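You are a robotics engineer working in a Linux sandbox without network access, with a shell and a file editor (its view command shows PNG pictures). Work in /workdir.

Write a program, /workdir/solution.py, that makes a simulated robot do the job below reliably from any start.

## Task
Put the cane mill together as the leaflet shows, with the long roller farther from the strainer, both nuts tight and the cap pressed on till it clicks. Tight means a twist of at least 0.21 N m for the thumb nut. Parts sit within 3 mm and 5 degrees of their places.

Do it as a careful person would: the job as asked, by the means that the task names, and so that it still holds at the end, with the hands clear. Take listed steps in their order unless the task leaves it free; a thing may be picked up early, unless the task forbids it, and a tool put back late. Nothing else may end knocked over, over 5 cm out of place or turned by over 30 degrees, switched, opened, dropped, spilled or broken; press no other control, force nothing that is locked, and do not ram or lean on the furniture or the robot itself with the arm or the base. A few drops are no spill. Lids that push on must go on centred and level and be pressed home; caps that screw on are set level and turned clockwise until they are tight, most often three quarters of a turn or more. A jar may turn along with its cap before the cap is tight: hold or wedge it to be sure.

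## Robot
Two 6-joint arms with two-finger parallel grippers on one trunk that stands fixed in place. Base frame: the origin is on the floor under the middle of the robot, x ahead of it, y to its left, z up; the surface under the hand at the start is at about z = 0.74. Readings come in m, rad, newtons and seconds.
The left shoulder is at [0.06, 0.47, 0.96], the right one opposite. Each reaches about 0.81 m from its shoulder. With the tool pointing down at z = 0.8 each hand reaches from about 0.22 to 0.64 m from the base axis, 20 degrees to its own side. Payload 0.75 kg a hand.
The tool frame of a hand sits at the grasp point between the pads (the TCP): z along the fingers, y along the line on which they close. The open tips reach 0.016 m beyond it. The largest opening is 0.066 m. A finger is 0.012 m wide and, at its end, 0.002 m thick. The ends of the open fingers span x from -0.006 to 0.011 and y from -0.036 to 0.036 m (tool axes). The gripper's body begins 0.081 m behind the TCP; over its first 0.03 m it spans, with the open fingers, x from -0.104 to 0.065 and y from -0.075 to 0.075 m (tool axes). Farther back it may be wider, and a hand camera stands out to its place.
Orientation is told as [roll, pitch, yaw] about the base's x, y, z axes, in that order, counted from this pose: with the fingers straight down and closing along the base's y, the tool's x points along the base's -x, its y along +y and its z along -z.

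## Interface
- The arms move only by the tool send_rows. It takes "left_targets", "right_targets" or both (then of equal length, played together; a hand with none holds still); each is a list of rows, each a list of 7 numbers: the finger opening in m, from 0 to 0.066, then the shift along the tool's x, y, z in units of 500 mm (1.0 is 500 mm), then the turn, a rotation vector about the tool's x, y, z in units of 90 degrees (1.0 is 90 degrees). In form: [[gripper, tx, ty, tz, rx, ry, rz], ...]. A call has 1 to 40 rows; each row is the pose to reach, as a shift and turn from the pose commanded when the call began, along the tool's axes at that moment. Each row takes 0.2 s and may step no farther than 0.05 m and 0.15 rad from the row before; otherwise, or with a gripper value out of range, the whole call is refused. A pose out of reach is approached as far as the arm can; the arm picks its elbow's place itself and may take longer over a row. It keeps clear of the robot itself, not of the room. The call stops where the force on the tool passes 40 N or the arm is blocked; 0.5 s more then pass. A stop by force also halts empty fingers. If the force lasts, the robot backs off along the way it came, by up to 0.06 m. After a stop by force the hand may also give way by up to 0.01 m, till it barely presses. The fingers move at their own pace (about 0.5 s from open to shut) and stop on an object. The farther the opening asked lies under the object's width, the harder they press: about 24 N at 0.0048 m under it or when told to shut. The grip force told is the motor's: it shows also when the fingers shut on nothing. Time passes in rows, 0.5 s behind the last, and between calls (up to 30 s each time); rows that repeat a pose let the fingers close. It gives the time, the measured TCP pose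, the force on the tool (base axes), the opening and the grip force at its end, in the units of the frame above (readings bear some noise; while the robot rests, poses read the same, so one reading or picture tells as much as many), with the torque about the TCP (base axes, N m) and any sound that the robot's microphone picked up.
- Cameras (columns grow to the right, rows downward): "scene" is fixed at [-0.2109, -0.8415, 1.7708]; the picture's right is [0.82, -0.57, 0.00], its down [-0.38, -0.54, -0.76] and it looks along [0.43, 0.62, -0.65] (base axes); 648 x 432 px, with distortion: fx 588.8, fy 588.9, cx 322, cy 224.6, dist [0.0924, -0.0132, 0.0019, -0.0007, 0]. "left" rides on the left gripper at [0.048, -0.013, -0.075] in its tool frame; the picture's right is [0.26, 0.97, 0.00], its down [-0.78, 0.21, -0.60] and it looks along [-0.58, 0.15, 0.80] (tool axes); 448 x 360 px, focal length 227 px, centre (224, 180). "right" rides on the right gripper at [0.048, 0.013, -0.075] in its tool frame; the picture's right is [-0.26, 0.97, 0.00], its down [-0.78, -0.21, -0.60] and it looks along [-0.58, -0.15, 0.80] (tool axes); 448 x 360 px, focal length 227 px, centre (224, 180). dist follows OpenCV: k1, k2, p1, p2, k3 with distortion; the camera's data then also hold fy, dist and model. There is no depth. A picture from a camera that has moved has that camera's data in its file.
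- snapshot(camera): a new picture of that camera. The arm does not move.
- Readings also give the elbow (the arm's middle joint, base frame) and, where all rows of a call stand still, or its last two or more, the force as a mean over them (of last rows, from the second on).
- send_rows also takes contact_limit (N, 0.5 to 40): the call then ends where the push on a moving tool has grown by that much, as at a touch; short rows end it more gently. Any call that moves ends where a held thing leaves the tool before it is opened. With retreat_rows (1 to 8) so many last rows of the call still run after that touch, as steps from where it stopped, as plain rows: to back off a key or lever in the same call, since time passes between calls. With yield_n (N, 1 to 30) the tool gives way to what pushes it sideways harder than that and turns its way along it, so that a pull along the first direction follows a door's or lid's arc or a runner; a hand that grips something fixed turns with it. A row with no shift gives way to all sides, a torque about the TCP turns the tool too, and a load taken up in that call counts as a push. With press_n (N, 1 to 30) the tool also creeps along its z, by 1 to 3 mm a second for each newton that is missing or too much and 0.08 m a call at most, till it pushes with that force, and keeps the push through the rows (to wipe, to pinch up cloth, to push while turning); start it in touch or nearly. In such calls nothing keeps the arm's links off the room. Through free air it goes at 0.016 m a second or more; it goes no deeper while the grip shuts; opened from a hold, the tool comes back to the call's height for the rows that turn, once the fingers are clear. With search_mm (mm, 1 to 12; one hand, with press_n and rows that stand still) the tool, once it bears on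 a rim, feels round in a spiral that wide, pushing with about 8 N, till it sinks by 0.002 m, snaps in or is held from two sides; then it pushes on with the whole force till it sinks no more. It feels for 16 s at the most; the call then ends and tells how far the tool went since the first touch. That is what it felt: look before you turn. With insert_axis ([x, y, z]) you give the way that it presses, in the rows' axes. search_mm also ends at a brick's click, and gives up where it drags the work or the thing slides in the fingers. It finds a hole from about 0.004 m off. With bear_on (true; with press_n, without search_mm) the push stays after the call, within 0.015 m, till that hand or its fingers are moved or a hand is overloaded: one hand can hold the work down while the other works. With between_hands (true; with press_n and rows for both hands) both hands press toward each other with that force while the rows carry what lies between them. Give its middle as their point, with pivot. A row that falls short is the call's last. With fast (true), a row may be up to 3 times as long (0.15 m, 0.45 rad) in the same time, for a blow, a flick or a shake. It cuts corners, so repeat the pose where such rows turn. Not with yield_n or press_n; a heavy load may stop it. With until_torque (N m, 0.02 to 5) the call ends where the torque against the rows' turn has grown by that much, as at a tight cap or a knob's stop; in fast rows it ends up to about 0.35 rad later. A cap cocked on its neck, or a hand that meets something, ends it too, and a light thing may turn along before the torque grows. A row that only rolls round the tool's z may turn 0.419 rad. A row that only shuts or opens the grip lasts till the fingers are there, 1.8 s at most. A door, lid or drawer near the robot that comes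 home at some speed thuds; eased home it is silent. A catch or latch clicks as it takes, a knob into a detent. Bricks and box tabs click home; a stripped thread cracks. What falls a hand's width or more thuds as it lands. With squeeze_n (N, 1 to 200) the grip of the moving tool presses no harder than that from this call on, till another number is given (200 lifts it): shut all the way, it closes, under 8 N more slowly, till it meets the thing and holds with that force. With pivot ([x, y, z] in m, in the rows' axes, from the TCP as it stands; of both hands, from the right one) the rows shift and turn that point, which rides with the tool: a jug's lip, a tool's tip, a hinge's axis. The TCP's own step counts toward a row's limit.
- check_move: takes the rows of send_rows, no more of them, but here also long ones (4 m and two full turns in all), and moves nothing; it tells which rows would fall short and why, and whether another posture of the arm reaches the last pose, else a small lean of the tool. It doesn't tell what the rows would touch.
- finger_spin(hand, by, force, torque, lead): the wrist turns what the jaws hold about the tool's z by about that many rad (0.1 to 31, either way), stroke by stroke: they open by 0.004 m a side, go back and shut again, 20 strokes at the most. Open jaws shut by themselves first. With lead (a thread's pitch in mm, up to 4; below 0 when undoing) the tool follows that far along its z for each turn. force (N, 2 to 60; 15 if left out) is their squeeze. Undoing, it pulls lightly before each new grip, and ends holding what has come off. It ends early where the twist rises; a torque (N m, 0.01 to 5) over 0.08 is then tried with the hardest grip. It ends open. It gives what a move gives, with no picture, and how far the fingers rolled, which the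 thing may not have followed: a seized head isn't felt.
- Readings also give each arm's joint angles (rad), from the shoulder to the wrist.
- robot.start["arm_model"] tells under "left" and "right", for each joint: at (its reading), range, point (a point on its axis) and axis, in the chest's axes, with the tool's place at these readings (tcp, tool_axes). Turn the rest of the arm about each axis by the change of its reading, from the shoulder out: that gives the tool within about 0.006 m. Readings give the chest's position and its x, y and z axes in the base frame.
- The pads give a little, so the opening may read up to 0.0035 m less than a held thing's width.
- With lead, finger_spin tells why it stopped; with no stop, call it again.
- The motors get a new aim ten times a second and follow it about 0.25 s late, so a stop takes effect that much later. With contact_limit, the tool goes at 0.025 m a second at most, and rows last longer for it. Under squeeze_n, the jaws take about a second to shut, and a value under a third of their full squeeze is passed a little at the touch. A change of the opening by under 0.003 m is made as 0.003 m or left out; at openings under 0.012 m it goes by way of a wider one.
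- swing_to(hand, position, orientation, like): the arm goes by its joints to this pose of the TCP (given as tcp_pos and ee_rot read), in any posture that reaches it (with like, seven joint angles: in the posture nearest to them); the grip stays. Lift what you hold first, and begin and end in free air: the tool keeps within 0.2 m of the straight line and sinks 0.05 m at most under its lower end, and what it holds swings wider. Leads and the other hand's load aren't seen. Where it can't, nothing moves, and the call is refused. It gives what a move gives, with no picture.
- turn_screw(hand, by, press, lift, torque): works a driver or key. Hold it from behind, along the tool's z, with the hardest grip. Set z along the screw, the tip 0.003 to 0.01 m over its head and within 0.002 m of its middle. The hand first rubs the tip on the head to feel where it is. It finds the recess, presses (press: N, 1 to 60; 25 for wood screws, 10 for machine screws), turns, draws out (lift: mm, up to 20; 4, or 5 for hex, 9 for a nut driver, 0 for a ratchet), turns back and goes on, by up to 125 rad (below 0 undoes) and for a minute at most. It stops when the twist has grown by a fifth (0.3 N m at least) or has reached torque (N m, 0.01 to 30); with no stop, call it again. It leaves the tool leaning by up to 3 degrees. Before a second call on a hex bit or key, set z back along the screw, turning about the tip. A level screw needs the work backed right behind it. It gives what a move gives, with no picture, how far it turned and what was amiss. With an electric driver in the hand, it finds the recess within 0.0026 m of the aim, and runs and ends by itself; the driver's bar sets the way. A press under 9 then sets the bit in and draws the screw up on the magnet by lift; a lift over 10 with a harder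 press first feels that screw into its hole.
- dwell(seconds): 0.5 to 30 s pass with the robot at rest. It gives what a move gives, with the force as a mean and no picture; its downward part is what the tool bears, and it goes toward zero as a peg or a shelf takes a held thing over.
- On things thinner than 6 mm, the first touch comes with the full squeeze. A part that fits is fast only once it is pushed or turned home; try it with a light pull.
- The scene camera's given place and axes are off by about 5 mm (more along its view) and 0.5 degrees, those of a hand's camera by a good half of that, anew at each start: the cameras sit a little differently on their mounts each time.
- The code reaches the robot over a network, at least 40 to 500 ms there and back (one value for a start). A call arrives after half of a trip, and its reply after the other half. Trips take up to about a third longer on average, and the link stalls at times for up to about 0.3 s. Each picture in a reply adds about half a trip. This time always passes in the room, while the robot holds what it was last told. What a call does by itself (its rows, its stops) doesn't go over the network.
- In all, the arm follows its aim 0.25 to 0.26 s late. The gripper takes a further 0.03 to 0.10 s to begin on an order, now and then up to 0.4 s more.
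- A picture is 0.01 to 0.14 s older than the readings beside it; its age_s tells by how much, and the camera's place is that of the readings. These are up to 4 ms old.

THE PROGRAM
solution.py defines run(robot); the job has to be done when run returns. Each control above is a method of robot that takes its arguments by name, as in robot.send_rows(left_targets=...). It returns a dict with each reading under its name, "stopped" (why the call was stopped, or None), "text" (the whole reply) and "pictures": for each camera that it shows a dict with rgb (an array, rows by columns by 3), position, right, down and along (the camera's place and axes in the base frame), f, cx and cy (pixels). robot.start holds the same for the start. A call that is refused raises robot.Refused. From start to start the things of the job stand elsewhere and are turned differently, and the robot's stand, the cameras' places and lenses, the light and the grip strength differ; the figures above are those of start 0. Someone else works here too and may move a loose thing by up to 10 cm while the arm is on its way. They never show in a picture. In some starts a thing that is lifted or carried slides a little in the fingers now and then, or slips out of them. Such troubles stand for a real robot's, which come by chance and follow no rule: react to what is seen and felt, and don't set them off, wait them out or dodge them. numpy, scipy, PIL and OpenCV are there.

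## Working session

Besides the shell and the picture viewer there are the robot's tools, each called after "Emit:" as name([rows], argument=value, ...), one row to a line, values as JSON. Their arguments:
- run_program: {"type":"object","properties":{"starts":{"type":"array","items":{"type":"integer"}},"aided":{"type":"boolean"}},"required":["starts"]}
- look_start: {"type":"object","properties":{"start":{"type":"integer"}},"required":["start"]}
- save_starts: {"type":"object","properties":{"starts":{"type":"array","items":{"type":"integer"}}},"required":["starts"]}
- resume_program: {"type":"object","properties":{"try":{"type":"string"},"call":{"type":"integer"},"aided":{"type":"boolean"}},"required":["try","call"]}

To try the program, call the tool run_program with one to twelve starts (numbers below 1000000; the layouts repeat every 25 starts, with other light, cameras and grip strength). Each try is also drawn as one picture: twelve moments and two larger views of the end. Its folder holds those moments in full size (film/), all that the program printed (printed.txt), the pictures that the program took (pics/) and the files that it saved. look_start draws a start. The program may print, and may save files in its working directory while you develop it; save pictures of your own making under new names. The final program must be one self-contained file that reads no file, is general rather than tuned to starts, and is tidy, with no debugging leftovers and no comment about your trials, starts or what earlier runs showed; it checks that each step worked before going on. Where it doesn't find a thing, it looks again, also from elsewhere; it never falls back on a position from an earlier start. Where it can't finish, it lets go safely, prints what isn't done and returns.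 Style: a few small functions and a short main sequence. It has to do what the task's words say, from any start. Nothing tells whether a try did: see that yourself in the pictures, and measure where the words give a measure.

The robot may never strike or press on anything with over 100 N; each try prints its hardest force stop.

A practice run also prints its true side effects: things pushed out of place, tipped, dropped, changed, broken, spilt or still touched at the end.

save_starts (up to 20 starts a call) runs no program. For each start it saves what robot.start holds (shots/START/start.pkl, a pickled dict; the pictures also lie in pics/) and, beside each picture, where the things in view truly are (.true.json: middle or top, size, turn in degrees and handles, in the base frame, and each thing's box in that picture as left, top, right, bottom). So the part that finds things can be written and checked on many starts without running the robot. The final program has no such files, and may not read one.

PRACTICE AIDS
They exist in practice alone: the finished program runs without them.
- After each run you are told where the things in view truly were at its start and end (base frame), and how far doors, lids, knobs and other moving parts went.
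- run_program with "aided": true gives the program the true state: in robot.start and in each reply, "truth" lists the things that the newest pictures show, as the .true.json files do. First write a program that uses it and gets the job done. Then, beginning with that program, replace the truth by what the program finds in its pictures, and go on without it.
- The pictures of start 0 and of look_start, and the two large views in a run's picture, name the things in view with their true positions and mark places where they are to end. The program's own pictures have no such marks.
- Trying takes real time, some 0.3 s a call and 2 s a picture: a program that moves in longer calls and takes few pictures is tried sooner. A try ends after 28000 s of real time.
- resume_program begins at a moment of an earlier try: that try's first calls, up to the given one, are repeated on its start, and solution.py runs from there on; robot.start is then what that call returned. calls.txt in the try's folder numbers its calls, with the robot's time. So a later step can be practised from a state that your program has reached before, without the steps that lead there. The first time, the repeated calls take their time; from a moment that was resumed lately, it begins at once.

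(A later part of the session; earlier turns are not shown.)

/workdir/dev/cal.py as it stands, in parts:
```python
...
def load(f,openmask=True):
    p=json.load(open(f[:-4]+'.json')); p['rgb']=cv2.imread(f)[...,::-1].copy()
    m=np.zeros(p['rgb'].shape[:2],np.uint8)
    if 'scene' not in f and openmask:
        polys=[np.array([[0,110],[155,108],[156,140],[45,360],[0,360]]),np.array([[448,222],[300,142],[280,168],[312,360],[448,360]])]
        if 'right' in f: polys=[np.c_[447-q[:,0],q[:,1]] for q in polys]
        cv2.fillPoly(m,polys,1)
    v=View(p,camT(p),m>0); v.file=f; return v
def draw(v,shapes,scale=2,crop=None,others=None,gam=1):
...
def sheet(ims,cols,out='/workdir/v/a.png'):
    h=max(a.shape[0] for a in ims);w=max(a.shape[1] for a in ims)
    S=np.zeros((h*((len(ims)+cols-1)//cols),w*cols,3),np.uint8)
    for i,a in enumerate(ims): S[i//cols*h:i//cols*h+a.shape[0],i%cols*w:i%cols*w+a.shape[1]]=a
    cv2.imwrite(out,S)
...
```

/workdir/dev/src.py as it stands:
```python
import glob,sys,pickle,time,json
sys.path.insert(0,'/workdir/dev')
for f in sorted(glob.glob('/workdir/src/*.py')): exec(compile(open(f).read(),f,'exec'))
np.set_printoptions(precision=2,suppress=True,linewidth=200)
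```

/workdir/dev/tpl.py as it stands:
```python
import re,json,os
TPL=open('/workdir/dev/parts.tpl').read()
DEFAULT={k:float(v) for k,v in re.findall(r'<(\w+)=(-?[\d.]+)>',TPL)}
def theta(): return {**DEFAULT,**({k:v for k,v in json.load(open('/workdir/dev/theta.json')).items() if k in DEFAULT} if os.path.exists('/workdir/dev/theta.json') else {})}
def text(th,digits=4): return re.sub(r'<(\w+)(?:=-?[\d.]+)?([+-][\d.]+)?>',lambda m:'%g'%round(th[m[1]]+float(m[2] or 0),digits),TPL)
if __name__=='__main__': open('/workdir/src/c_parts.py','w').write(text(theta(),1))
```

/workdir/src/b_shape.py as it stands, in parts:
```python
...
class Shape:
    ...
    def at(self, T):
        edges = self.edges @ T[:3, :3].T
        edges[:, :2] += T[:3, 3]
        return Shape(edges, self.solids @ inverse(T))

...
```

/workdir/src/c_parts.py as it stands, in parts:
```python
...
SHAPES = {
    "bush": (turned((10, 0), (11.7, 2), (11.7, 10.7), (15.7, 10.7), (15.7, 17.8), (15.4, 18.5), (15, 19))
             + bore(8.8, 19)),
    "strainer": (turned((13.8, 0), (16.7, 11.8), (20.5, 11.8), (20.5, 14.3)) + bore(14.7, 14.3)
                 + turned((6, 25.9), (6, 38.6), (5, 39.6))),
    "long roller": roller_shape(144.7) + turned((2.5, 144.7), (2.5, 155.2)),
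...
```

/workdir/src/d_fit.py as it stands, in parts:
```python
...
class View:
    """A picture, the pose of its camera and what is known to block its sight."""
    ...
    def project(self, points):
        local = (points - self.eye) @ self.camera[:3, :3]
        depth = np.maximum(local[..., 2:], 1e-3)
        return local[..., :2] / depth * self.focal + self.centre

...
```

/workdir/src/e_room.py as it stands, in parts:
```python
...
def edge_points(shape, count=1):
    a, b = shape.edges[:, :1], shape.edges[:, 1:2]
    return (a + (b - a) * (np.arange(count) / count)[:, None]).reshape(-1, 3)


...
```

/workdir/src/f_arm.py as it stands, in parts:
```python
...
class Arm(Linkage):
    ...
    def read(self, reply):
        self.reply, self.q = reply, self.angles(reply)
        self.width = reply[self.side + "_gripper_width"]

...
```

Emit:
resume_program(try="026_start6", call=476, aided=true)

```text
start 6: the program ran to its end; ended at 1293 s after 24 calls; force stops 0; side effects: cm nut0 is still touched; picture: runs/027_start6/film.png
truly, at the start (base frame, m): bronze bush middle [0.288, 0.362, 0.75], turned -58.0 degrees; bronze bush middle [0.305, 0.135, 0.75], turned -12.0 degrees; bronze bush middle [0.315, -0.167, 0.75], turned -12.0 degrees; bronze bush middle [0.363, -0.34, 0.75], turned -178.0 degrees; juice strainer middle [0.375, -0.161, 0.76], turned 98.0 degrees; feed guide middle [0.286, 0.017, 0.78], turned -120.0 degrees; long roller middle [0.307, 0.265, 0.818], turned 86.0 degrees; mill gear middle [0.491, -0.328, 0.751], turned -159.0 degrees; short roller middle [0.379, 0.266, 0.804], turned -88.0 degrees; mill gear middle [0.53, -0.193, 0.751], turned 51.0 degrees; mill bridge middle [0.447, 0.247, 0.745], turned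 -93.0 degrees; mill crank middle [0.617, -0.01, 0.769], turned -106.0 degrees; thumb nut middle [0.646, 0.227, 0.748], turned -1.0 degrees; thumb nut middle [0.386, -0.277, 0.748], turned -133.0 degrees; shaft cap middle [0.263, -0.149, 0.748], turned 111.0 degrees; cane mill base middle [0.452, 0.0, 0.82], turned -90.0 degrees
truly, at the end (base frame, m): bronze bush middle [0.47, 0.027, 0.885], turned 42.0 degrees; bronze bush middle [0.47, -0.027, 0.888], turned 56.0 degrees; feed guide middle [0.421, 0.0, 0.824], turned -89.0 degrees; long roller middle [0.47, 0.027, 0.868], turned -42.0 degrees; mill gear middle [0.491, -0.328, 0.751], turned -159.0 degrees; short roller middle [0.47, -0.027, 0.854], turned 32.0 degrees; mill gear middle [0.53, -0.193, 0.751], turned 51.0 degrees; mill bridge middle [0.47, 0.0, 0.881], turned 90.0 degrees; mill crank middle [0.617, -0.01, 0.769], turned -106.0 degrees; thumb nut middle [0.471, 0.089, 0.907], turned -88.0 degrees; thumb nut middle [0.386, -0.277, 0.748], turned -133.0 degrees; shaft cap middle [0.263, -0.149, 0.748], turned 111.0 degrees; cane mill base middle [0.452, 0.0, 0.82], turned -90.0 degrees; roller holder middle [0.53, 0.275, 0.752], turned -90.0 degrees; leaflet middle [0.791, -0.148, 0.873], turned -97.0 degrees
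calls 500 real s 75 cpu 2
```

```bash
cd /workdir; cat runs/027_start6/dbg.txt | cut -c1-400; ls runs/027_start6 | head -20; tail -5 runs/027_start6/calls.txt | cut -c1-200
```

```text
476 mill [471.7   1.3 740. ]
476 ===== 9 nut left [ 0.9  1.  35. ] w 0.03
476  travel risk 1.7 1 3
478  travel risk 1.4 1 1
481  see [-1.5  2.6  0.5  0.9 -1.  -7.3] f 0.77
483  see [-0.1 -0.2  0.1  1.2 -3.5  0.7] f 0.74
484  grasp err [ 1.3  0.6  0.7 -0.8  9.9  0.7]
487  goal merit 1.60
487  travel risk 2.6 1 5
490  mill [2.8 1.6 0.1] f 0.56 ERR [-4.1 -1.7 33.2 -2.8 17.4 -6.7]
492  mill [2.9 0.6 0.8] f 0.59 ERR [ -1.3  -1.6  23.2   8.9   2.7 -14.7]
492 #ck over
494  centre [[0.5, -1.8, 18.8], [0.5, 0.2, 15.2]] [16.1 -1.2 14.4]
494   TRUTH [0.472, 0.09, 0.909] -90.0 2 [0.901, 0.918]
495 down 0.012 [ 0.4 -0.7 13.8  2.5  1.7 14.4] 
496  hand [ 0.6 -0.1 -0.6  2.3 56.2 -1.5] f 0.66 w 29.8
496  mill [2.8 0.7 0.1] f 0.59 ERR [ 0.6 -0.9 14.6 58.9  4.6 14.2]
496   TRUTH [0.471, 0.09, 0.908] -89.0 4 [0.899, 0.917]
497 down 0.009 [  0.3  -1.5  13.  -10.7   4.7   6.8] 
498   wide 0.46 -> 0.65
498  hand [  1.4  -0.1  -2.    7.3 167.1  -8.1] f 0.65 w 29.8
498  mill [ 2.6  1.9 -0.2] f 0.60 ERR [  0.4  -0.7  13.7 152.4  16.9   9.4]
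498   TRUTH [0.471, 0.089, 0.908] -89.0 10 [0.897, 0.918]
499 down 0.006 [  0.1  -1.6  11.5 -12.7   3.  -13.4] 
500   wide 0.33 -> 0.83
500  hand [  3.3  -0.1  -6.8   0.6 225.3  -1.4] f 0.83 w 29.8
500  mill [ 1.   2.9 -0.5] f 0.58 ERR [  0.2   3.6  14.  209.2  -6.1  -9.5]
500   TRUTH [0.471, 0.089, 0.907] -88.0 15 [0.895, 0.919]
500 #ck on
calls.txt
ck_492.pkl
ck_500.pkl
dbg.txt
film
film.png
log.pkl
pics
printed.txt
solution.py
views.pkl
496 1288.3 s snapshot
497 1290.2 s send_rows
498 1290.4 s snapshot
499 1292.3 s send_rows
500 1292.5 s snapshot
```

```bash
cd /workdir; cat dev/vw.py; python dev/vw.py 027_start6 2 2 0 490:m 492:m 492:h 496:m 2>&1 | tail -3
```

```text
exec(open('/workdir/dev/src.py').read()); exec(open('/workdir/dev/cal.py').read().split('np.set_printoptions(precision=2,suppress=True,linewidth=200)')[1])
def views(run): return pickle.load(open(f'/workdir/runs/{run}/views.pkl','rb'))
def V(d): return View(d['picture'],d['camera'] if d['what']!='hand' else d['mount'],d['mask'])
def shape_of(d): return sum((SHAPES[k].at(T) for k,T in d['placed']),BASE) if d['kind']=='base' else SHAPES[d['kind']]
if __name__=='__main__':
    run,cols,scale,crop=sys.argv[1],int(sys.argv[2]),float(sys.argv[3]),int(sys.argv[4]); ims=[]
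    for a in sys.argv[5:]:
        n,w=a.split(':')
        for d in views(run):
            if d['call']==int(n) and d['what'][0]==w[0]:
                v=V(d); v.file='%9s.png'%a; ims.append(draw(v,[shape_of(d).at(d['T'])],scale,crop or None))
    sheet(ims,cols)
```

View /workdir/v/a.png

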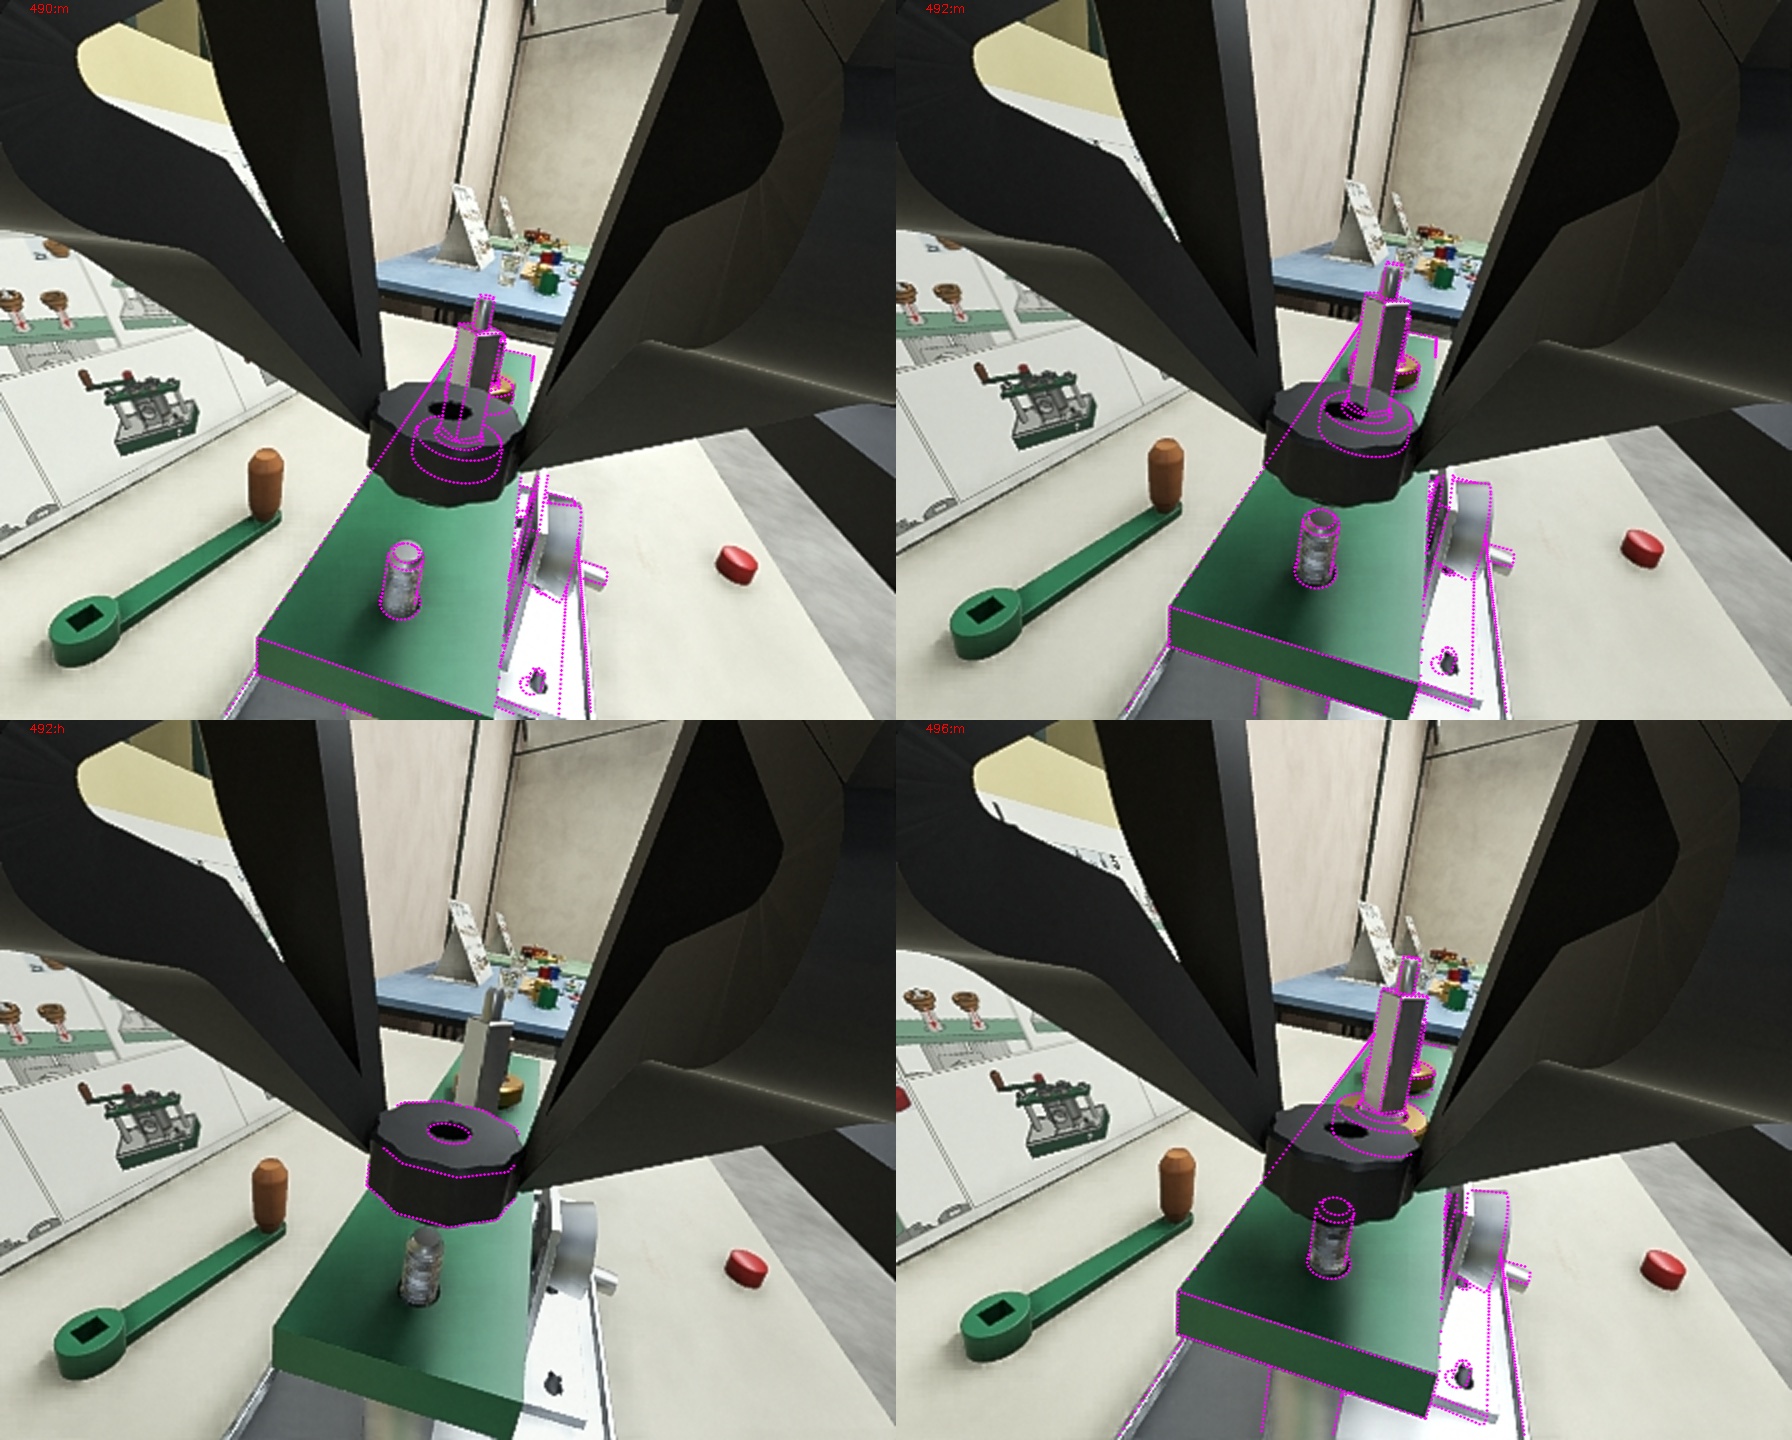

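```bash
cd /workdir; cat dev/gba.py; cat dev/cal.py; cat dev/parts.tpl | tail -22; cat dev/theta.json
```

```text
exec(open('/workdir/dev/vw.py').read().split("if __name__")[0]); exec(open('/workdir/dev/world.py').read())
import tpl,os,re
np.set_printoptions(precision=1)
def make(th):
    g=dict(globals()); exec(tpl.text(th),g); return {**g['SHAPES'],'base':g['BASE'],'fingers':finger_edges(OPEN)}
th=tpl.theta(); keys=[k for k in th if k not in ('cz0',)]; th0=dict(tpl.DEFAULT)
RUNS=sys.argv[2:]; arms={}; shots=[]; objs={}
for run in RUNS:
    s=int(run.split('start')[1]); L=pickle.load(open(f'/workdir/runs/{run}/log.pkl','rb'))
    sp=f'/workdir/shots/{s}/start.pkl'; st=pickle.load(open(sp,'rb'))
    for h in('left','right'):
        if (s,h) not in arms:
            K=arms[s,h]=Linkage(st,h); find_mount(K,[st['pictures'][h]]); K.mount0=K.mount; K.sight=[]
    files=[f for f in sorted(glob.glob(f'/workdir/runs/{run}/pics/*.png')) if not os.path.basename(f).startswith('000')]
    VS=views(run) if os.path.exists(f'/workdir/runs/{run}/views.pkl') else []; last=L[0][2]; k=0
    for i,(n,kw,r) in enumerate(L):
        if 'left_tcp_pos' in r: last=r
        if n!='snapshot': continue
        f=files[k]; k+=1; h=kw['camera']
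        if h=='scene' or not r.get('truth'): continue
        K=arms[s,h]; p=json.load(open(f[:-4]+'.json')); p['rgb']=cv2.imread(f)[...,::-1].copy()
        q=K.backward(camera_pose(p)@inverse(K.given_mount))
        if not np.abs(q-np.array(last[h+'_joint angles'])[JOINTS]*K.signs).max()<.06: continue
        v=View(p,K.mount); v.mask=finger_mask(v,last[h+'_gripper_width']); v.file=f
        held=[d for d in VS if d['call']==i and d['what']=='hand']; items=[]
        mill,parts,_=from_truth(r['truth'])
        if mill is not None: items.append(('base',mill))
        for kind,T,t in parts:
            if held and kind==held[0]['kind'] and np.linalg.norm(T[:3,3]-K.forward(q)[:3,3])<.12: continue
            if t['tilt']==0 and T[2,3]==TABLE_Z: items.append((kind,T))
            else: items.append(('?'+kind,T))
        names=[]
        for kind,T in items:
            name=(s,kind,*np.round(T[:3,3],4),round(yaw_of(T),2)); objs.setdefault(name,[T,T]); names.append(name)
        shots.append(dict(arm=(s,h),q=q,v=v,names=names,held=[(d['kind'],d['T']) for d in held if d['f']>.5],blind=[(d['kind'],d['T']) for d in held],off=np.zeros(6),run=run))
print(len(shots),'shots',len(objs),'objects')
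cache='/workdir/dev/gba_state.pkl'; old=pickle.load(open(cache,'rb')) if os.path.exists(cache) else {}
S=make(th)
for s in {a[0] for a in arms}:
    pairs=[arms[s,'left'],arms[s,'right']]
    if (s,'left') in old:
        for K in pairs: K.errors,K.mount=old[s,K.side]
        continue
    for rd in range(3):
        sight=[]
        for sh in [x for x in shots if x['arm'][0]==s and not x['blind'] and x['names'] and x['names'][0][1]=='base'][:60]:
            K=arms[sh['arm']]; v=sh['v']; v.camera=K.true_pose(sh['q'])@K.mount; M=objs[sh['names'][0]][0]
            if rd==0: T,f,c=max([fit(BASE,moved(M,turn=v.camera[:3,2]*a),[v],[.015]*3+[.04]*3,search=28,reaches=(8,6,4,2)) for a in(-.06,0,.06)],key=lambda t:t[1])
            else: T,f,c=fit(BASE,M,[v],[.005]*3+[.015]*3)
            if c>300 and f>.45: sight.append((K,sh['q'],inverse(v.camera)@T))
        M2=calibrate(pairs,sight,M)
    for sh in shots:
        if sh['arm'][0]==s: sh['fix']=M2@inverse(M)
A={a:len(keys)+16*i for i,a in enumerate(arms)}; n0=len(keys)+16*len(arms); O={o:n0+3*i for i,o in enumerate(x for x in objs if x[1][0]!='?')}; N=n0+3*len(O)
for it in range(int(sys.argv[1])):
    t0=time.time(); S=make(th); dS={k:[] for k in S}
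    for j,k in enumerate(keys):
        S2=make({**th,k:th[k]+.05})
        for name in S:
            d=(S2[name].edges[:,:2]-S[name].edges[:,:2])/.05
            if np.abs(d).max()>1e-7: dS[name].append((j,d))
    H=np.zeros((N,N)); g=np.zeros(N); F={}; offs=[]; loose=it<3 and not old
    for j,k in enumerate(keys): H[j,j]+=1/1.5**2; g[j]+=(th0[k]-th[k])/1.5**2
    for a,K in arms.items():
        w=1/np.r_[ERROR_SPREAD,[.0004]*3,[.005]*3]**2; i=A[a]+np.arange(16); H[i,i]+=w; g[i]-=w*np.r_[K.errors,difference(inverse(K.mount0)@pose(),inverse(K.mount))*0+difference(K.mount@inverse(K.mount0)@pose(PAD),pose(PAD))]
    for o,i in O.items():
        w=1/np.array([.0004,.0004,.006] if o[1] not in('guide','crank') else [.003,.003,.01])**2; i=i+np.arange(3); H[i,i]+=w; g[i]+=w*difference(*objs[o])[[0,1,5]]
    for sh in shots:
        K=arms[sh['arm']]; v=sh['v']; q=sh['q']; tool=K.true_pose(q); cam=tool@K.mount; v.camera=cam
        things=[(o[1],objs[o][1],o) for o in sh['names']]; shapes=[S[k.strip('?')].at(T) for k,T,_ in things]; block_=[S[k].at(tool@T) for k,T in sh['blind']]
        use=[i for i,t in enumerate(things) if t[0][0]!='?' and np.linalg.norm(t[1][:3,3]-cam[:3,3])<(.6 if t[0]=='base' else .33)]
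        if use:
            whole=sum((shapes[i] for i in use[1:]),shapes[use[0]]); rest=sum([x for i,x in enumerate(shapes) if i not in use]+block_,Shape())
            c=pose(cam[:3,3]); T,f,cnt=fit(whole.at(inverse(c)),sh.get('fix',np.eye(4))@c if it==0 else c,[v],[.003]*3+[.008]*3 if loose else [.001]*3+[.003]*3,rest,search=(14 if loose else 4),reaches=(4,2))
            v.camera=c@inverse(T)@cam; d=difference(v.camera,cam); offs.append(d)
            if f>.42:
                rows=[]
                for i in use:
                    kind,T,o=things[i]; near=[x for j,x in enumerate(shapes) if j!=i and np.linalg.norm(things[j][1][:3,3]-T[:3,3])<.25]
                    pts,nn,e=outline(shapes[i],v,sum(near+block_,Shape()))
                    if len(pts)<10: continue
                    reach=3 if it<5 and not old else 2
                    pl,w=edge_peaks(v,v.project(pts),nn,reach); lk=w*np.exp(-.5*(pl/(.45*reach))**2); b=lk.argmax(1); ii=np.arange(len(b)); r=pl[ii,b]; w=lk[ii,b]*(.25 if kind=='base' else .5)
                    F.setdefault(kind,[]).append(np.mean(lk[ii,b])); J=np.zeros((len(pts),len(keys)+3+6))
                    Jo=np.einsum('ni,nij->nj',nn,pixel_jacobian(v,pts,T[:3,3])); E=shapes[i].edges
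                    t=(np.linalg.norm(pts-E[e,0],axis=1)/np.linalg.norm(E[e,1]-E[e,0],axis=1))[:,None]
                    for j,dd in dS[kind]: J[:,j]=np.sum(Jo[:,:3]*((dd[e,0]*(1-t)+dd[e,1]*t)@T[:3,:3].T),1)
                    J[:,-9:-6]=Jo[:,[0,1,5]]; J[:,-6:]=-np.einsum('ni,nij->nj',nn,pixel_jacobian(v,pts,cam[:3,3])); rows.append((o,J,r,w))
                idx=np.r_[np.arange(len(keys)),np.concatenate([O[o]+np.arange(3) for o,*_ in rows]+[np.zeros(0,int)]),A[sh['arm']]+np.arange(16)]; m=len(idx); h=np.zeros((m+6,m+6)); gg=np.zeros(m+6)
                for j,(o,J,r,w) in enumerate(rows):
                    ix=np.r_[np.arange(len(keys)),len(keys)+3*j+np.arange(3),m+np.arange(6)]; h[np.ix_(ix,ix)]+=J.T*w@J; gg[ix]+=J.T*w@r
                Jq=K.jacobian(q+K.misreading(q),K.mount[:3,3]); R=tool[:3,:3]; lev=R@(K.mount[:3,3]-PAD)
                B=np.zeros((6,m+6)); B[:,m-16:m]=-np.c_[Jq,(Jq*K.loads(q))[:,1:5],np.r_[R,0*R],np.r_[np.cross(R.T,lev).T,R]]; B[:,m:]=np.eye(6)
                sig=np.array([.0004]*3+[.0015]*3); W=1/sig**2/(1+np.sum((d/sig)**2)/(400 if loose else 25)); h+=B.T*W@B; gg-=B.T*W@d
                X=np.linalg.solve(h[m:,m:],np.c_[h[m:,:m],gg[m:]]); H[np.ix_(idx,idx)]+=h[:m,:m]-h[:m,m:]@X[:,:-1]; g[idx]+=gg[:m]-h[:m,m:]@X[:,-1]
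        for j,(kind,T) in enumerate(sh['held']):
            v.camera=K.mount; T,f,c=fit(S[kind],T,[v],[.003,.001,.003,.02,.04,.03],reaches=(3,2)); sh['held'][j]=sh['blind'][j]=(kind,T); ST=S[kind].at(T); pts,nn,e=outline(ST,v)
            if len(pts)<10: continue
            pl,w=edge_peaks(v,v.project(pts),nn,2); lk=w*np.exp(-.5*(pl/.9)**2); b=lk.argmax(1); ii=np.arange(len(b)); r=pl[ii,b]; w=lk[ii,b]*.1; F.setdefault('h'+kind,[]).append(np.mean(lk[ii,b]))
            Jo=np.einsum('ni,nij->nj',nn,pixel_jacobian(v,pts,T[:3,3])); E=ST.edges; t=(np.linalg.norm(pts-E[e,0],axis=1)/np.linalg.norm(E[e,1]-E[e,0],axis=1))[:,None]
            J=np.zeros((len(pts),len(keys)))
            for j,dd in dS[kind]: J[:,j]=np.sum(Jo[:,:3]*((dd[e,0]*(1-t)+dd[e,1]*t)@T[:3,:3].T),1)
            X=np.linalg.solve(Jo.T*w@Jo+np.diag(1/np.array([.01,.01,.01,.05,.1,.05])**2),Jo.T*w@np.c_[J,r]); n=len(keys)
            H[:n,:n]+=J.T*w@J-J.T*w@Jo@X[:,:-1]; g[:n]+=J.T*w@r-J.T*w@Jo@X[:,-1]
    d=np.linalg.solve(H,g)
    for j,k in enumerate(keys): th[k]=float(th[k]+1.3*d[j])
    for a,K in arms.items():
        x=d[A[a]:A[a]+16]; K.errors=K.errors+x[:10]; K.mount=pose(PAD+x[10:13],rot(x[13:]))@pose(-PAD)@K.mount
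    for o,i in O.items(): objs[o][1]=moved(objs[o][1],[*d[i:i+2],0],UP*d[i+2])
    print(it,'%.0fs'%(time.time()-t0),'view offs',np.median(np.abs(offs),0)*1e3,'step %.2f'%np.abs(d[:len(keys)]).max(),flush=True)
print({k:(round(np.mean(x),2).item(),len(x)) for k,x in F.items()})
sd=np.sqrt(np.diag(np.linalg.inv(H)))
print(' '.join('%s=%.1f(%+.1f%s)'%(k,th[k],th[k]-th0[k],'?' if sd[j]>.35 else '') for j,k in enumerate(keys)))
for a,K in arms.items(): print(a,K.errors*1e3,difference(K.mount@inverse(K.mount0)@pose(PAD),pose(PAD))*1e3)
for kind in('guide','crank','base'): print(kind,[np.round((inverse(objs[o][0])@objs[o][1])[:2,3]*1e3,1).tolist() for o in O if o[1]==kind])
json.dump(th,open('/workdir/dev/theta.json','w')); pickle.dump({a:(K.errors,K.mount) for a,K in arms.items()},open(cache,'wb'))
S=make(th); best={}
for sh in shots:
    K=arms[sh['arm']]; v=sh['v']; v.camera=K.true_pose(sh['q'])@K.mount
    for o in sh['names']:
        if o[1] in SHAPES and not sh['blind']:
            T=objs[o][1]; c=apply(T,np.array(MIDDLE[o[1]])*MM); u=v.project(edge_points(S[o[1]].at(T)))
            if v.shows(u).mean()>.9: best.setdefault(o[1],[]).append((np.linalg.norm(c-v.eye),len(best.get(o[1],[])),v,T))
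out=[]
for k in SHAPES:
    for _,_,v,T in sorted(best[k],key=lambda t:t[:2])[:6]: out.append((k,dict(rgb=v.rgb,f=v.focal[0],cx=v.centre[0]+.5,cy=v.centre[1]+.5),v.camera,v.mask,T))
pickle.dump(out,open('/workdir/dev/closeups.pkl','wb'))
import sys,json,glob,pickle,time
sys.path.insert(0,'/workdir/dev')
for f in ['a_geom','b_shape','d_fit']: exec(open(f'/workdir/src/{f}.py').read())
from scipy.optimize import least_squares
np.set_printoptions(precision=2,suppress=True,linewidth=200)
def camT(p): return pose(p['position'],Rotation.from_matrix(np.array([p['right'],p['down'],p['along']]).T).as_matrix())
def load(f,openmask=True):
    p=json.load(open(f[:-4]+'.json')); p['rgb']=cv2.imread(f)[...,::-1].copy()
    m=np.zeros(p['rgb'].shape[:2],np.uint8)
    if 'scene' not in f and openmask:
        polys=[np.array([[0,110],[155,108],[156,140],[45,360],[0,360]]),np.array([[448,222],[300,142],[280,168],[312,360],[448,360]])]
        if 'right' in f: polys=[np.c_[447-q[:,0],q[:,1]] for q in polys]
        cv2.fillPoly(m,polys,1)
    v=View(p,camT(p),m>0); v.file=f; return v
def draw(v,shapes,scale=2,crop=None,others=None,gam=1):
    a=cv2.resize((255*(v.rgb[...,::-1]/255.)**gam).astype(np.uint8),None,fx=scale,fy=scale,interpolation=cv2.INTER_CUBIC); U=[]
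    for s in shapes:
        P,_,_=outline(s,v,others,spacing=2); u=(v.project(P)+.5)*scale-.5; U.append(u)
        for x,y in u: cv2.circle(a,(int(x*16),int(y*16)),12,(255,0,255),-1,cv2.LINE_AA,4)
    if crop:
        U=np.concatenate(U); c=((U.min(0)+U.max(0))/2) if len(U) else np.array([0,0]); a=cv2.getRectSubPix(a,(crop,crop),(int(c[0]),int(c[1])))
    a=a[::-1,::-1].copy() if 'scene' not in getattr(v,'file','') else a
    cv2.putText(a,getattr(v,'file','')[-13:-4],(3,12),0,.4,(0,0,255)); return a
def sheet(ims,cols,out='/workdir/v/a.png'):
    h=max(a.shape[0] for a in ims);w=max(a.shape[1] for a in ims)
    S=np.zeros((h*((len(ims)+cols-1)//cols),w*cols,3),np.uint8)
    for i,a in enumerate(ims): S[i//cols*h:i//cols*h+a.shape[0],i%cols*w:i%cols*w+a.shape[1]]=a
    cv2.imwrite(out,S)
def shapefit(make,P,free,items,doubt,rounds=3,reach=2):
    """items: list of [view,T,guess]"""
    doubt=np.array(doubt)
    for rd in range(rounds):
        S=make(**P); dS=[(make(**{**P,k:P[k]+.05}).edges-S.edges)/.05 for k in free]
        H=np.eye(len(free))*1.0; g=np.zeros(len(free)); Q=[]
        for it in items:
            v,T,G=it; T,f,c=fit(S,T,[v],doubt,reaches=(reach+1,reach)); it[1]=T; Q.append(f)
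            ST=S.at(T); pts,n,e=outline(ST,v,spacing=2)
            if len(pts)<10: continue
            pl,w=edge_peaks(v,v.project(pts),n,reach); lk=w*np.exp(-.5*(pl/(.5*reach))**2); b=lk.argmax(1); i=np.arange(len(b)); r=pl[i,b]; w=lk[i,b]
            J=np.einsum('ni,nij->nj',n,pixel_jacobian(v,pts,T[:3,3]))
            t=(np.linalg.norm(pts-ST.edges[e,0],axis=1)/np.linalg.norm(ST.edges[e,1]-ST.edges[e,0],axis=1))[:,None]
            K=np.array([np.sum(J[:,:3]*((d[e,0]*(1-t)+d[e,1]*t)@T[:3,:3].T),1) for d in dS]).T
            Pr=np.diag(1/doubt**2)*2; A=J.T*w@J+Pr; B=J.T*w@K; gj=J.T*w@r+Pr@difference(G,T)
            H+=K.T*w@K-B.T@np.linalg.solve(A,B); g+=K.T*w@r-B.T@np.linalg.solve(A,gj)
        d=np.linalg.solve(H,g)
        for k,x in zip(free,d): P[k]=round(float(P[k]+1.3*x),2)
    print(P,'found',np.round(np.mean(Q),3))
    return P
        + pair(turned((<boss=19.1>, DECK), (<boss>, <bossz=58.5>)) + bore(<seatr=13.4>, <bossz>), SEAT_Y)
        + pair(turned((<pin=2.8>, DECK), (<pin>, <pinz=57>), (<pin-1.4>, <pinz+2>)).shifted(<px=-51.1>), <py=27.1>)
        + pair(turned((<pr=8.9>, DECK), (<pr>, <pz=137.1>), (<stud=3.8>, <pz>), (<stud>, <sz=160.5>), (<stud-1>, <sz+1>)), POST_Y))
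SHAPES = {
    "bush": (turned((<bu-1.7>, 0), (<bu=12>, 2), (<bu>, <bu0=11.3>), (<fl=15.8>, <bu0>), (<fl>, <fl1=18>), (<fl-.3>, <fl1+.7>), (<fl2=14.8>, <bu1=19>))
             + bore(<bub=8.7>, <bu1>)),
    "strainer": (turned((<s0=13.3>, 0), (<s1=16>, <sz1=12>), (<s2=20.4>, <sz1>), (<s2>, <sz2=14.6>)) + bore(<s3=14.7>, <sz2>)
                 + turned((<s4=6>, <sz3=26.2>), (<s4>, <sz4=39>), (<s4-1>, <sz4+1>))),
    "long roller": roller_shape(<lsq=143.6>) + turned((<lp=2.4>, <lsq>), (<lp>, <ltop=155>)),
    "short roller": roller_shape(<ssq=127.5>),
    "guide": (block(<gx0=-12.9>, <gx1=16.9>, -<gy=37>, <gy>, 0, <gz=2.5>) + block(<gx2=13.2>, <gx1>, -<gy2=25.9>, <gy2>, <gz>, <gtop=80>)
              + pair(bore(<gh=3.5>, <gz>), <ghy=27.1>) + toward_robot(turned((<gf0=16.6>, -<gx2>), (<gf1=20.3>, <gfx=2.8>)), 0, <gfz=54.6>)),
    "bridge": block(-<brx=24>, <brx>, -<bry=110>, <bry>, 0, <brz=10.3>) + pair(bore(<brh=11.8>, <brz>), <brs=27.1>) + pair(bore(<brp=4.2>, <brz>), <brq=92.4>),
    "nut": (loft(star(10, [<nu0=14.5>, <nu1=15.2>], [0, 0.5]), [(1, <nz0=5.5>), (1, <nz1=16>)], solid=False)
            + turned((<nu0>, 0), (<nu0>, <nz1>)).blind() + bore(<nub=4.3>, <nz1>)),
    "gear": (loft(star(12, [<ge0=21.3>, <ge1=30.2>, <ge1>, <ge0>], [-0.32, -0.094, 0.094, 0.32]), [(1, 0), (1, <gez=9.5>)], solid=False)
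             + turned((22, 0), (22, <gez>)).blind() + turned((<hub=13>, <gez>), (<hub>, <hubz=22>)) + mouth(square(<gsq=5.7>), <hubz>)),
    "crank": (turned((<ch=13.3>, 0), (<ch>, <chz=15.6>)) + mouth(square(<csq=5.7>), <chz>) + block(12, <cl=114.5>, -<cw=8.4>, <cw>, <cz0=0>, <cz=7>)
              + turned((<k0=8.7>, <cz>), (<k1=10.7>, <kz1=11>), (<k1>, <kz2=50.5>), (<k3=7>, <kz3=58>)).shifted(<kx=108.3>)),
    "cap": turned((<cap=12>, 0), (<cap>, <capz=15.5>), (<cap2=11>, <capz2=16.5>)),
}

{"stub": 5.872751361851869, "r0": 17.120697396038384, "roll": 23.673144945002807, "r1": 77.34880797072815, "rollb": 22.561056692813278, "r2": 82.21088952460394, "neck": 7.773003387298656, "n1": 106.73858696884783, "sq": 5.077213729977753, "seat": 26.997873010783383, "post": 92.07298896256663, "deck": 43.43438836604195, "bx0": -74.54913281814119, "bx1": 57.84183772315715, "by": 115.21153892804853, "bz0": 4.633158611450779, "bz1": 38.37213301611083, "rim": 48.69057208748799, "drain": 16.933656766711227, "dx": -46.213884446330525, "dy": -71.86531257066943, "sp": 4.657258638415738, "sp1": 96.17896415998777, "spz": 29.565456544280416, "boss": 19.00546816750717, "bossz": 57.71997738834358, "seatr": 13.41876871434472, "pin": 2.7760798673711906, "pinz": 56.48693659658059, "px": -51.01504333681553, "py": 26.99696654745181, "pr": 8.863208114833299, "pz": 135.754222031852, "stud": 3.7863727578617477, "sz": 159.753028116219, "bu": 11.650003281188988, "bu0": 10.680941943513627, "fl": 15.679568283950818, "fl1": 17.78343775702874, "fl2": 15.014377539403982, "bu1": 18.995932351708557, "bub": 8.84130013199, "s0": 13.77392499877713, "s1": 16.731182316678527, "sz1": 11.799824933174307, "s2": 20.519247617392665, "sz2": 14.292486442237218, "s3": 14.683621517204918, "s4": 6.031061111532878, "sz3": 25.872631324126953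, "sz4": 38.56160422929512, "lsq": 144.72567955617495, "lp": 2.4658752571872173, "ltop": 155.24644465849522, "ssq": 127.28511367124331, "gx0": -12.983324345026642, "gx1": 17.11664272388696, "gy": 36.85289333958808, "gz": 5.220799943558497, "gx2": 13.359473271968307, "gy2": 25.79532915059823, "gtop": 79.51682704858656, "gh": 3.5613833567627604, "ghy": 27.00822528046127, "gf0": 16.840360368097933, "gf1": 20.16089222712436, "gfx": 3.013310917207968, "gfz": 54.33956933068721, "brx": 23.90475396536981, "bry": 109.67240123994806, "brz": 10.60549342501475, "brh": 11.7399611875093, "brs": 26.91861738358314, "brp": 4.596854865591288, "brq": 91.87085561070901, "nu0": 14.360785868422123, "nu1": 15.162821100159562, "nz0": 5.166758435201121, "nz1": 14.991291067713648, "nub": 4.101853622385633, "ge0": 21.47556671646398, "ge1": 30.342060765904307, "gez": 8.99258061867191, "hub": 13.058822865472541, "hubz": 20.729910905103768, "gsq": 5.792577529008033, "ch": 13.190865168871063, "chz": 15.685505765390088, "csq": 5.596055587645015, "cl": 112.96794354742218, "cw": 8.257751920332828, "cz0": 0.0, "cz": 7.444611451680411, "k0": 6.640056139779816, "k1": 10.604197080086784, "kz1": 10.121185650141951, "kz2": 50.24765437703143, "k3": 6.9340994671415155, "kz3": 57.329744871904104, "kx": 106.91690806619899, "cap": 12.20086557519882, "capz": 14.027848843064572, "cap2": 10.397375237639132, "capz2": 15.218238005723224}
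```

```bash
cd /workdir; cat dev/close.py; cat > dev/close2.py <<'EOF'
exec(open('/workdir/dev/vw.py').read().split("if __name__")[0])
C=pickle.load(open('/workdir/dev/closeups.pkl','rb')); ims=[]
for k in sys.argv[1:]:
    for kk,p,cam,mask,T in [c for c in C if c[0]==k][:2]:
        v=View(p,cam,mask); v.file='x'*13; S=SHAPES[k].at(T)
        u=v.project(edge_points(S)); sc=min(10,400/np.ptp(u,axis=0).max())
        ims.append(draw(v,[S],sc,440,gam=.6)); 
        a=cv2.resize((255*(v.rgb[...,::-1]/255.)**.6).astype(np.uint8),None,fx=sc,fy=sc,interpolation=cv2.INTER_CUBIC); c=((u.min(0)+u.max(0))/2+.5)*sc
        ims.append(cv2.getRectSubPix(a,(440,440),(int(c[0]),int(c[1])))[::-1,::-1].copy())
sheet(ims,4)
EOF
python dev/close2.py nut gear cap
```

```text
exec(open('/workdir/dev/vw.py').read().split("if __name__")[0])
C=pickle.load(open('/workdir/dev/closeups.pkl','rb')); ims=[]; size=int(sys.argv[2])
for a in sys.argv[3:]:
    k,n=a.split(':'); k,p,cam,m,T=[c for c in C if c[0].startswith(k)][int(n)]; v=View(p,cam,m)
    T,f,c=fit(SHAPES[k],T,[v],[.001]*3+[.003,.003,.02],search=3); S=SHAPES[k].at(T); u=v.project(edge_points(S)); sc=size*.85/np.ptp(u,axis=0).max()
    ims.append(draw(v,[S],sc,size,gam=.7))
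sheet(ims,int(sys.argv[1]))
```

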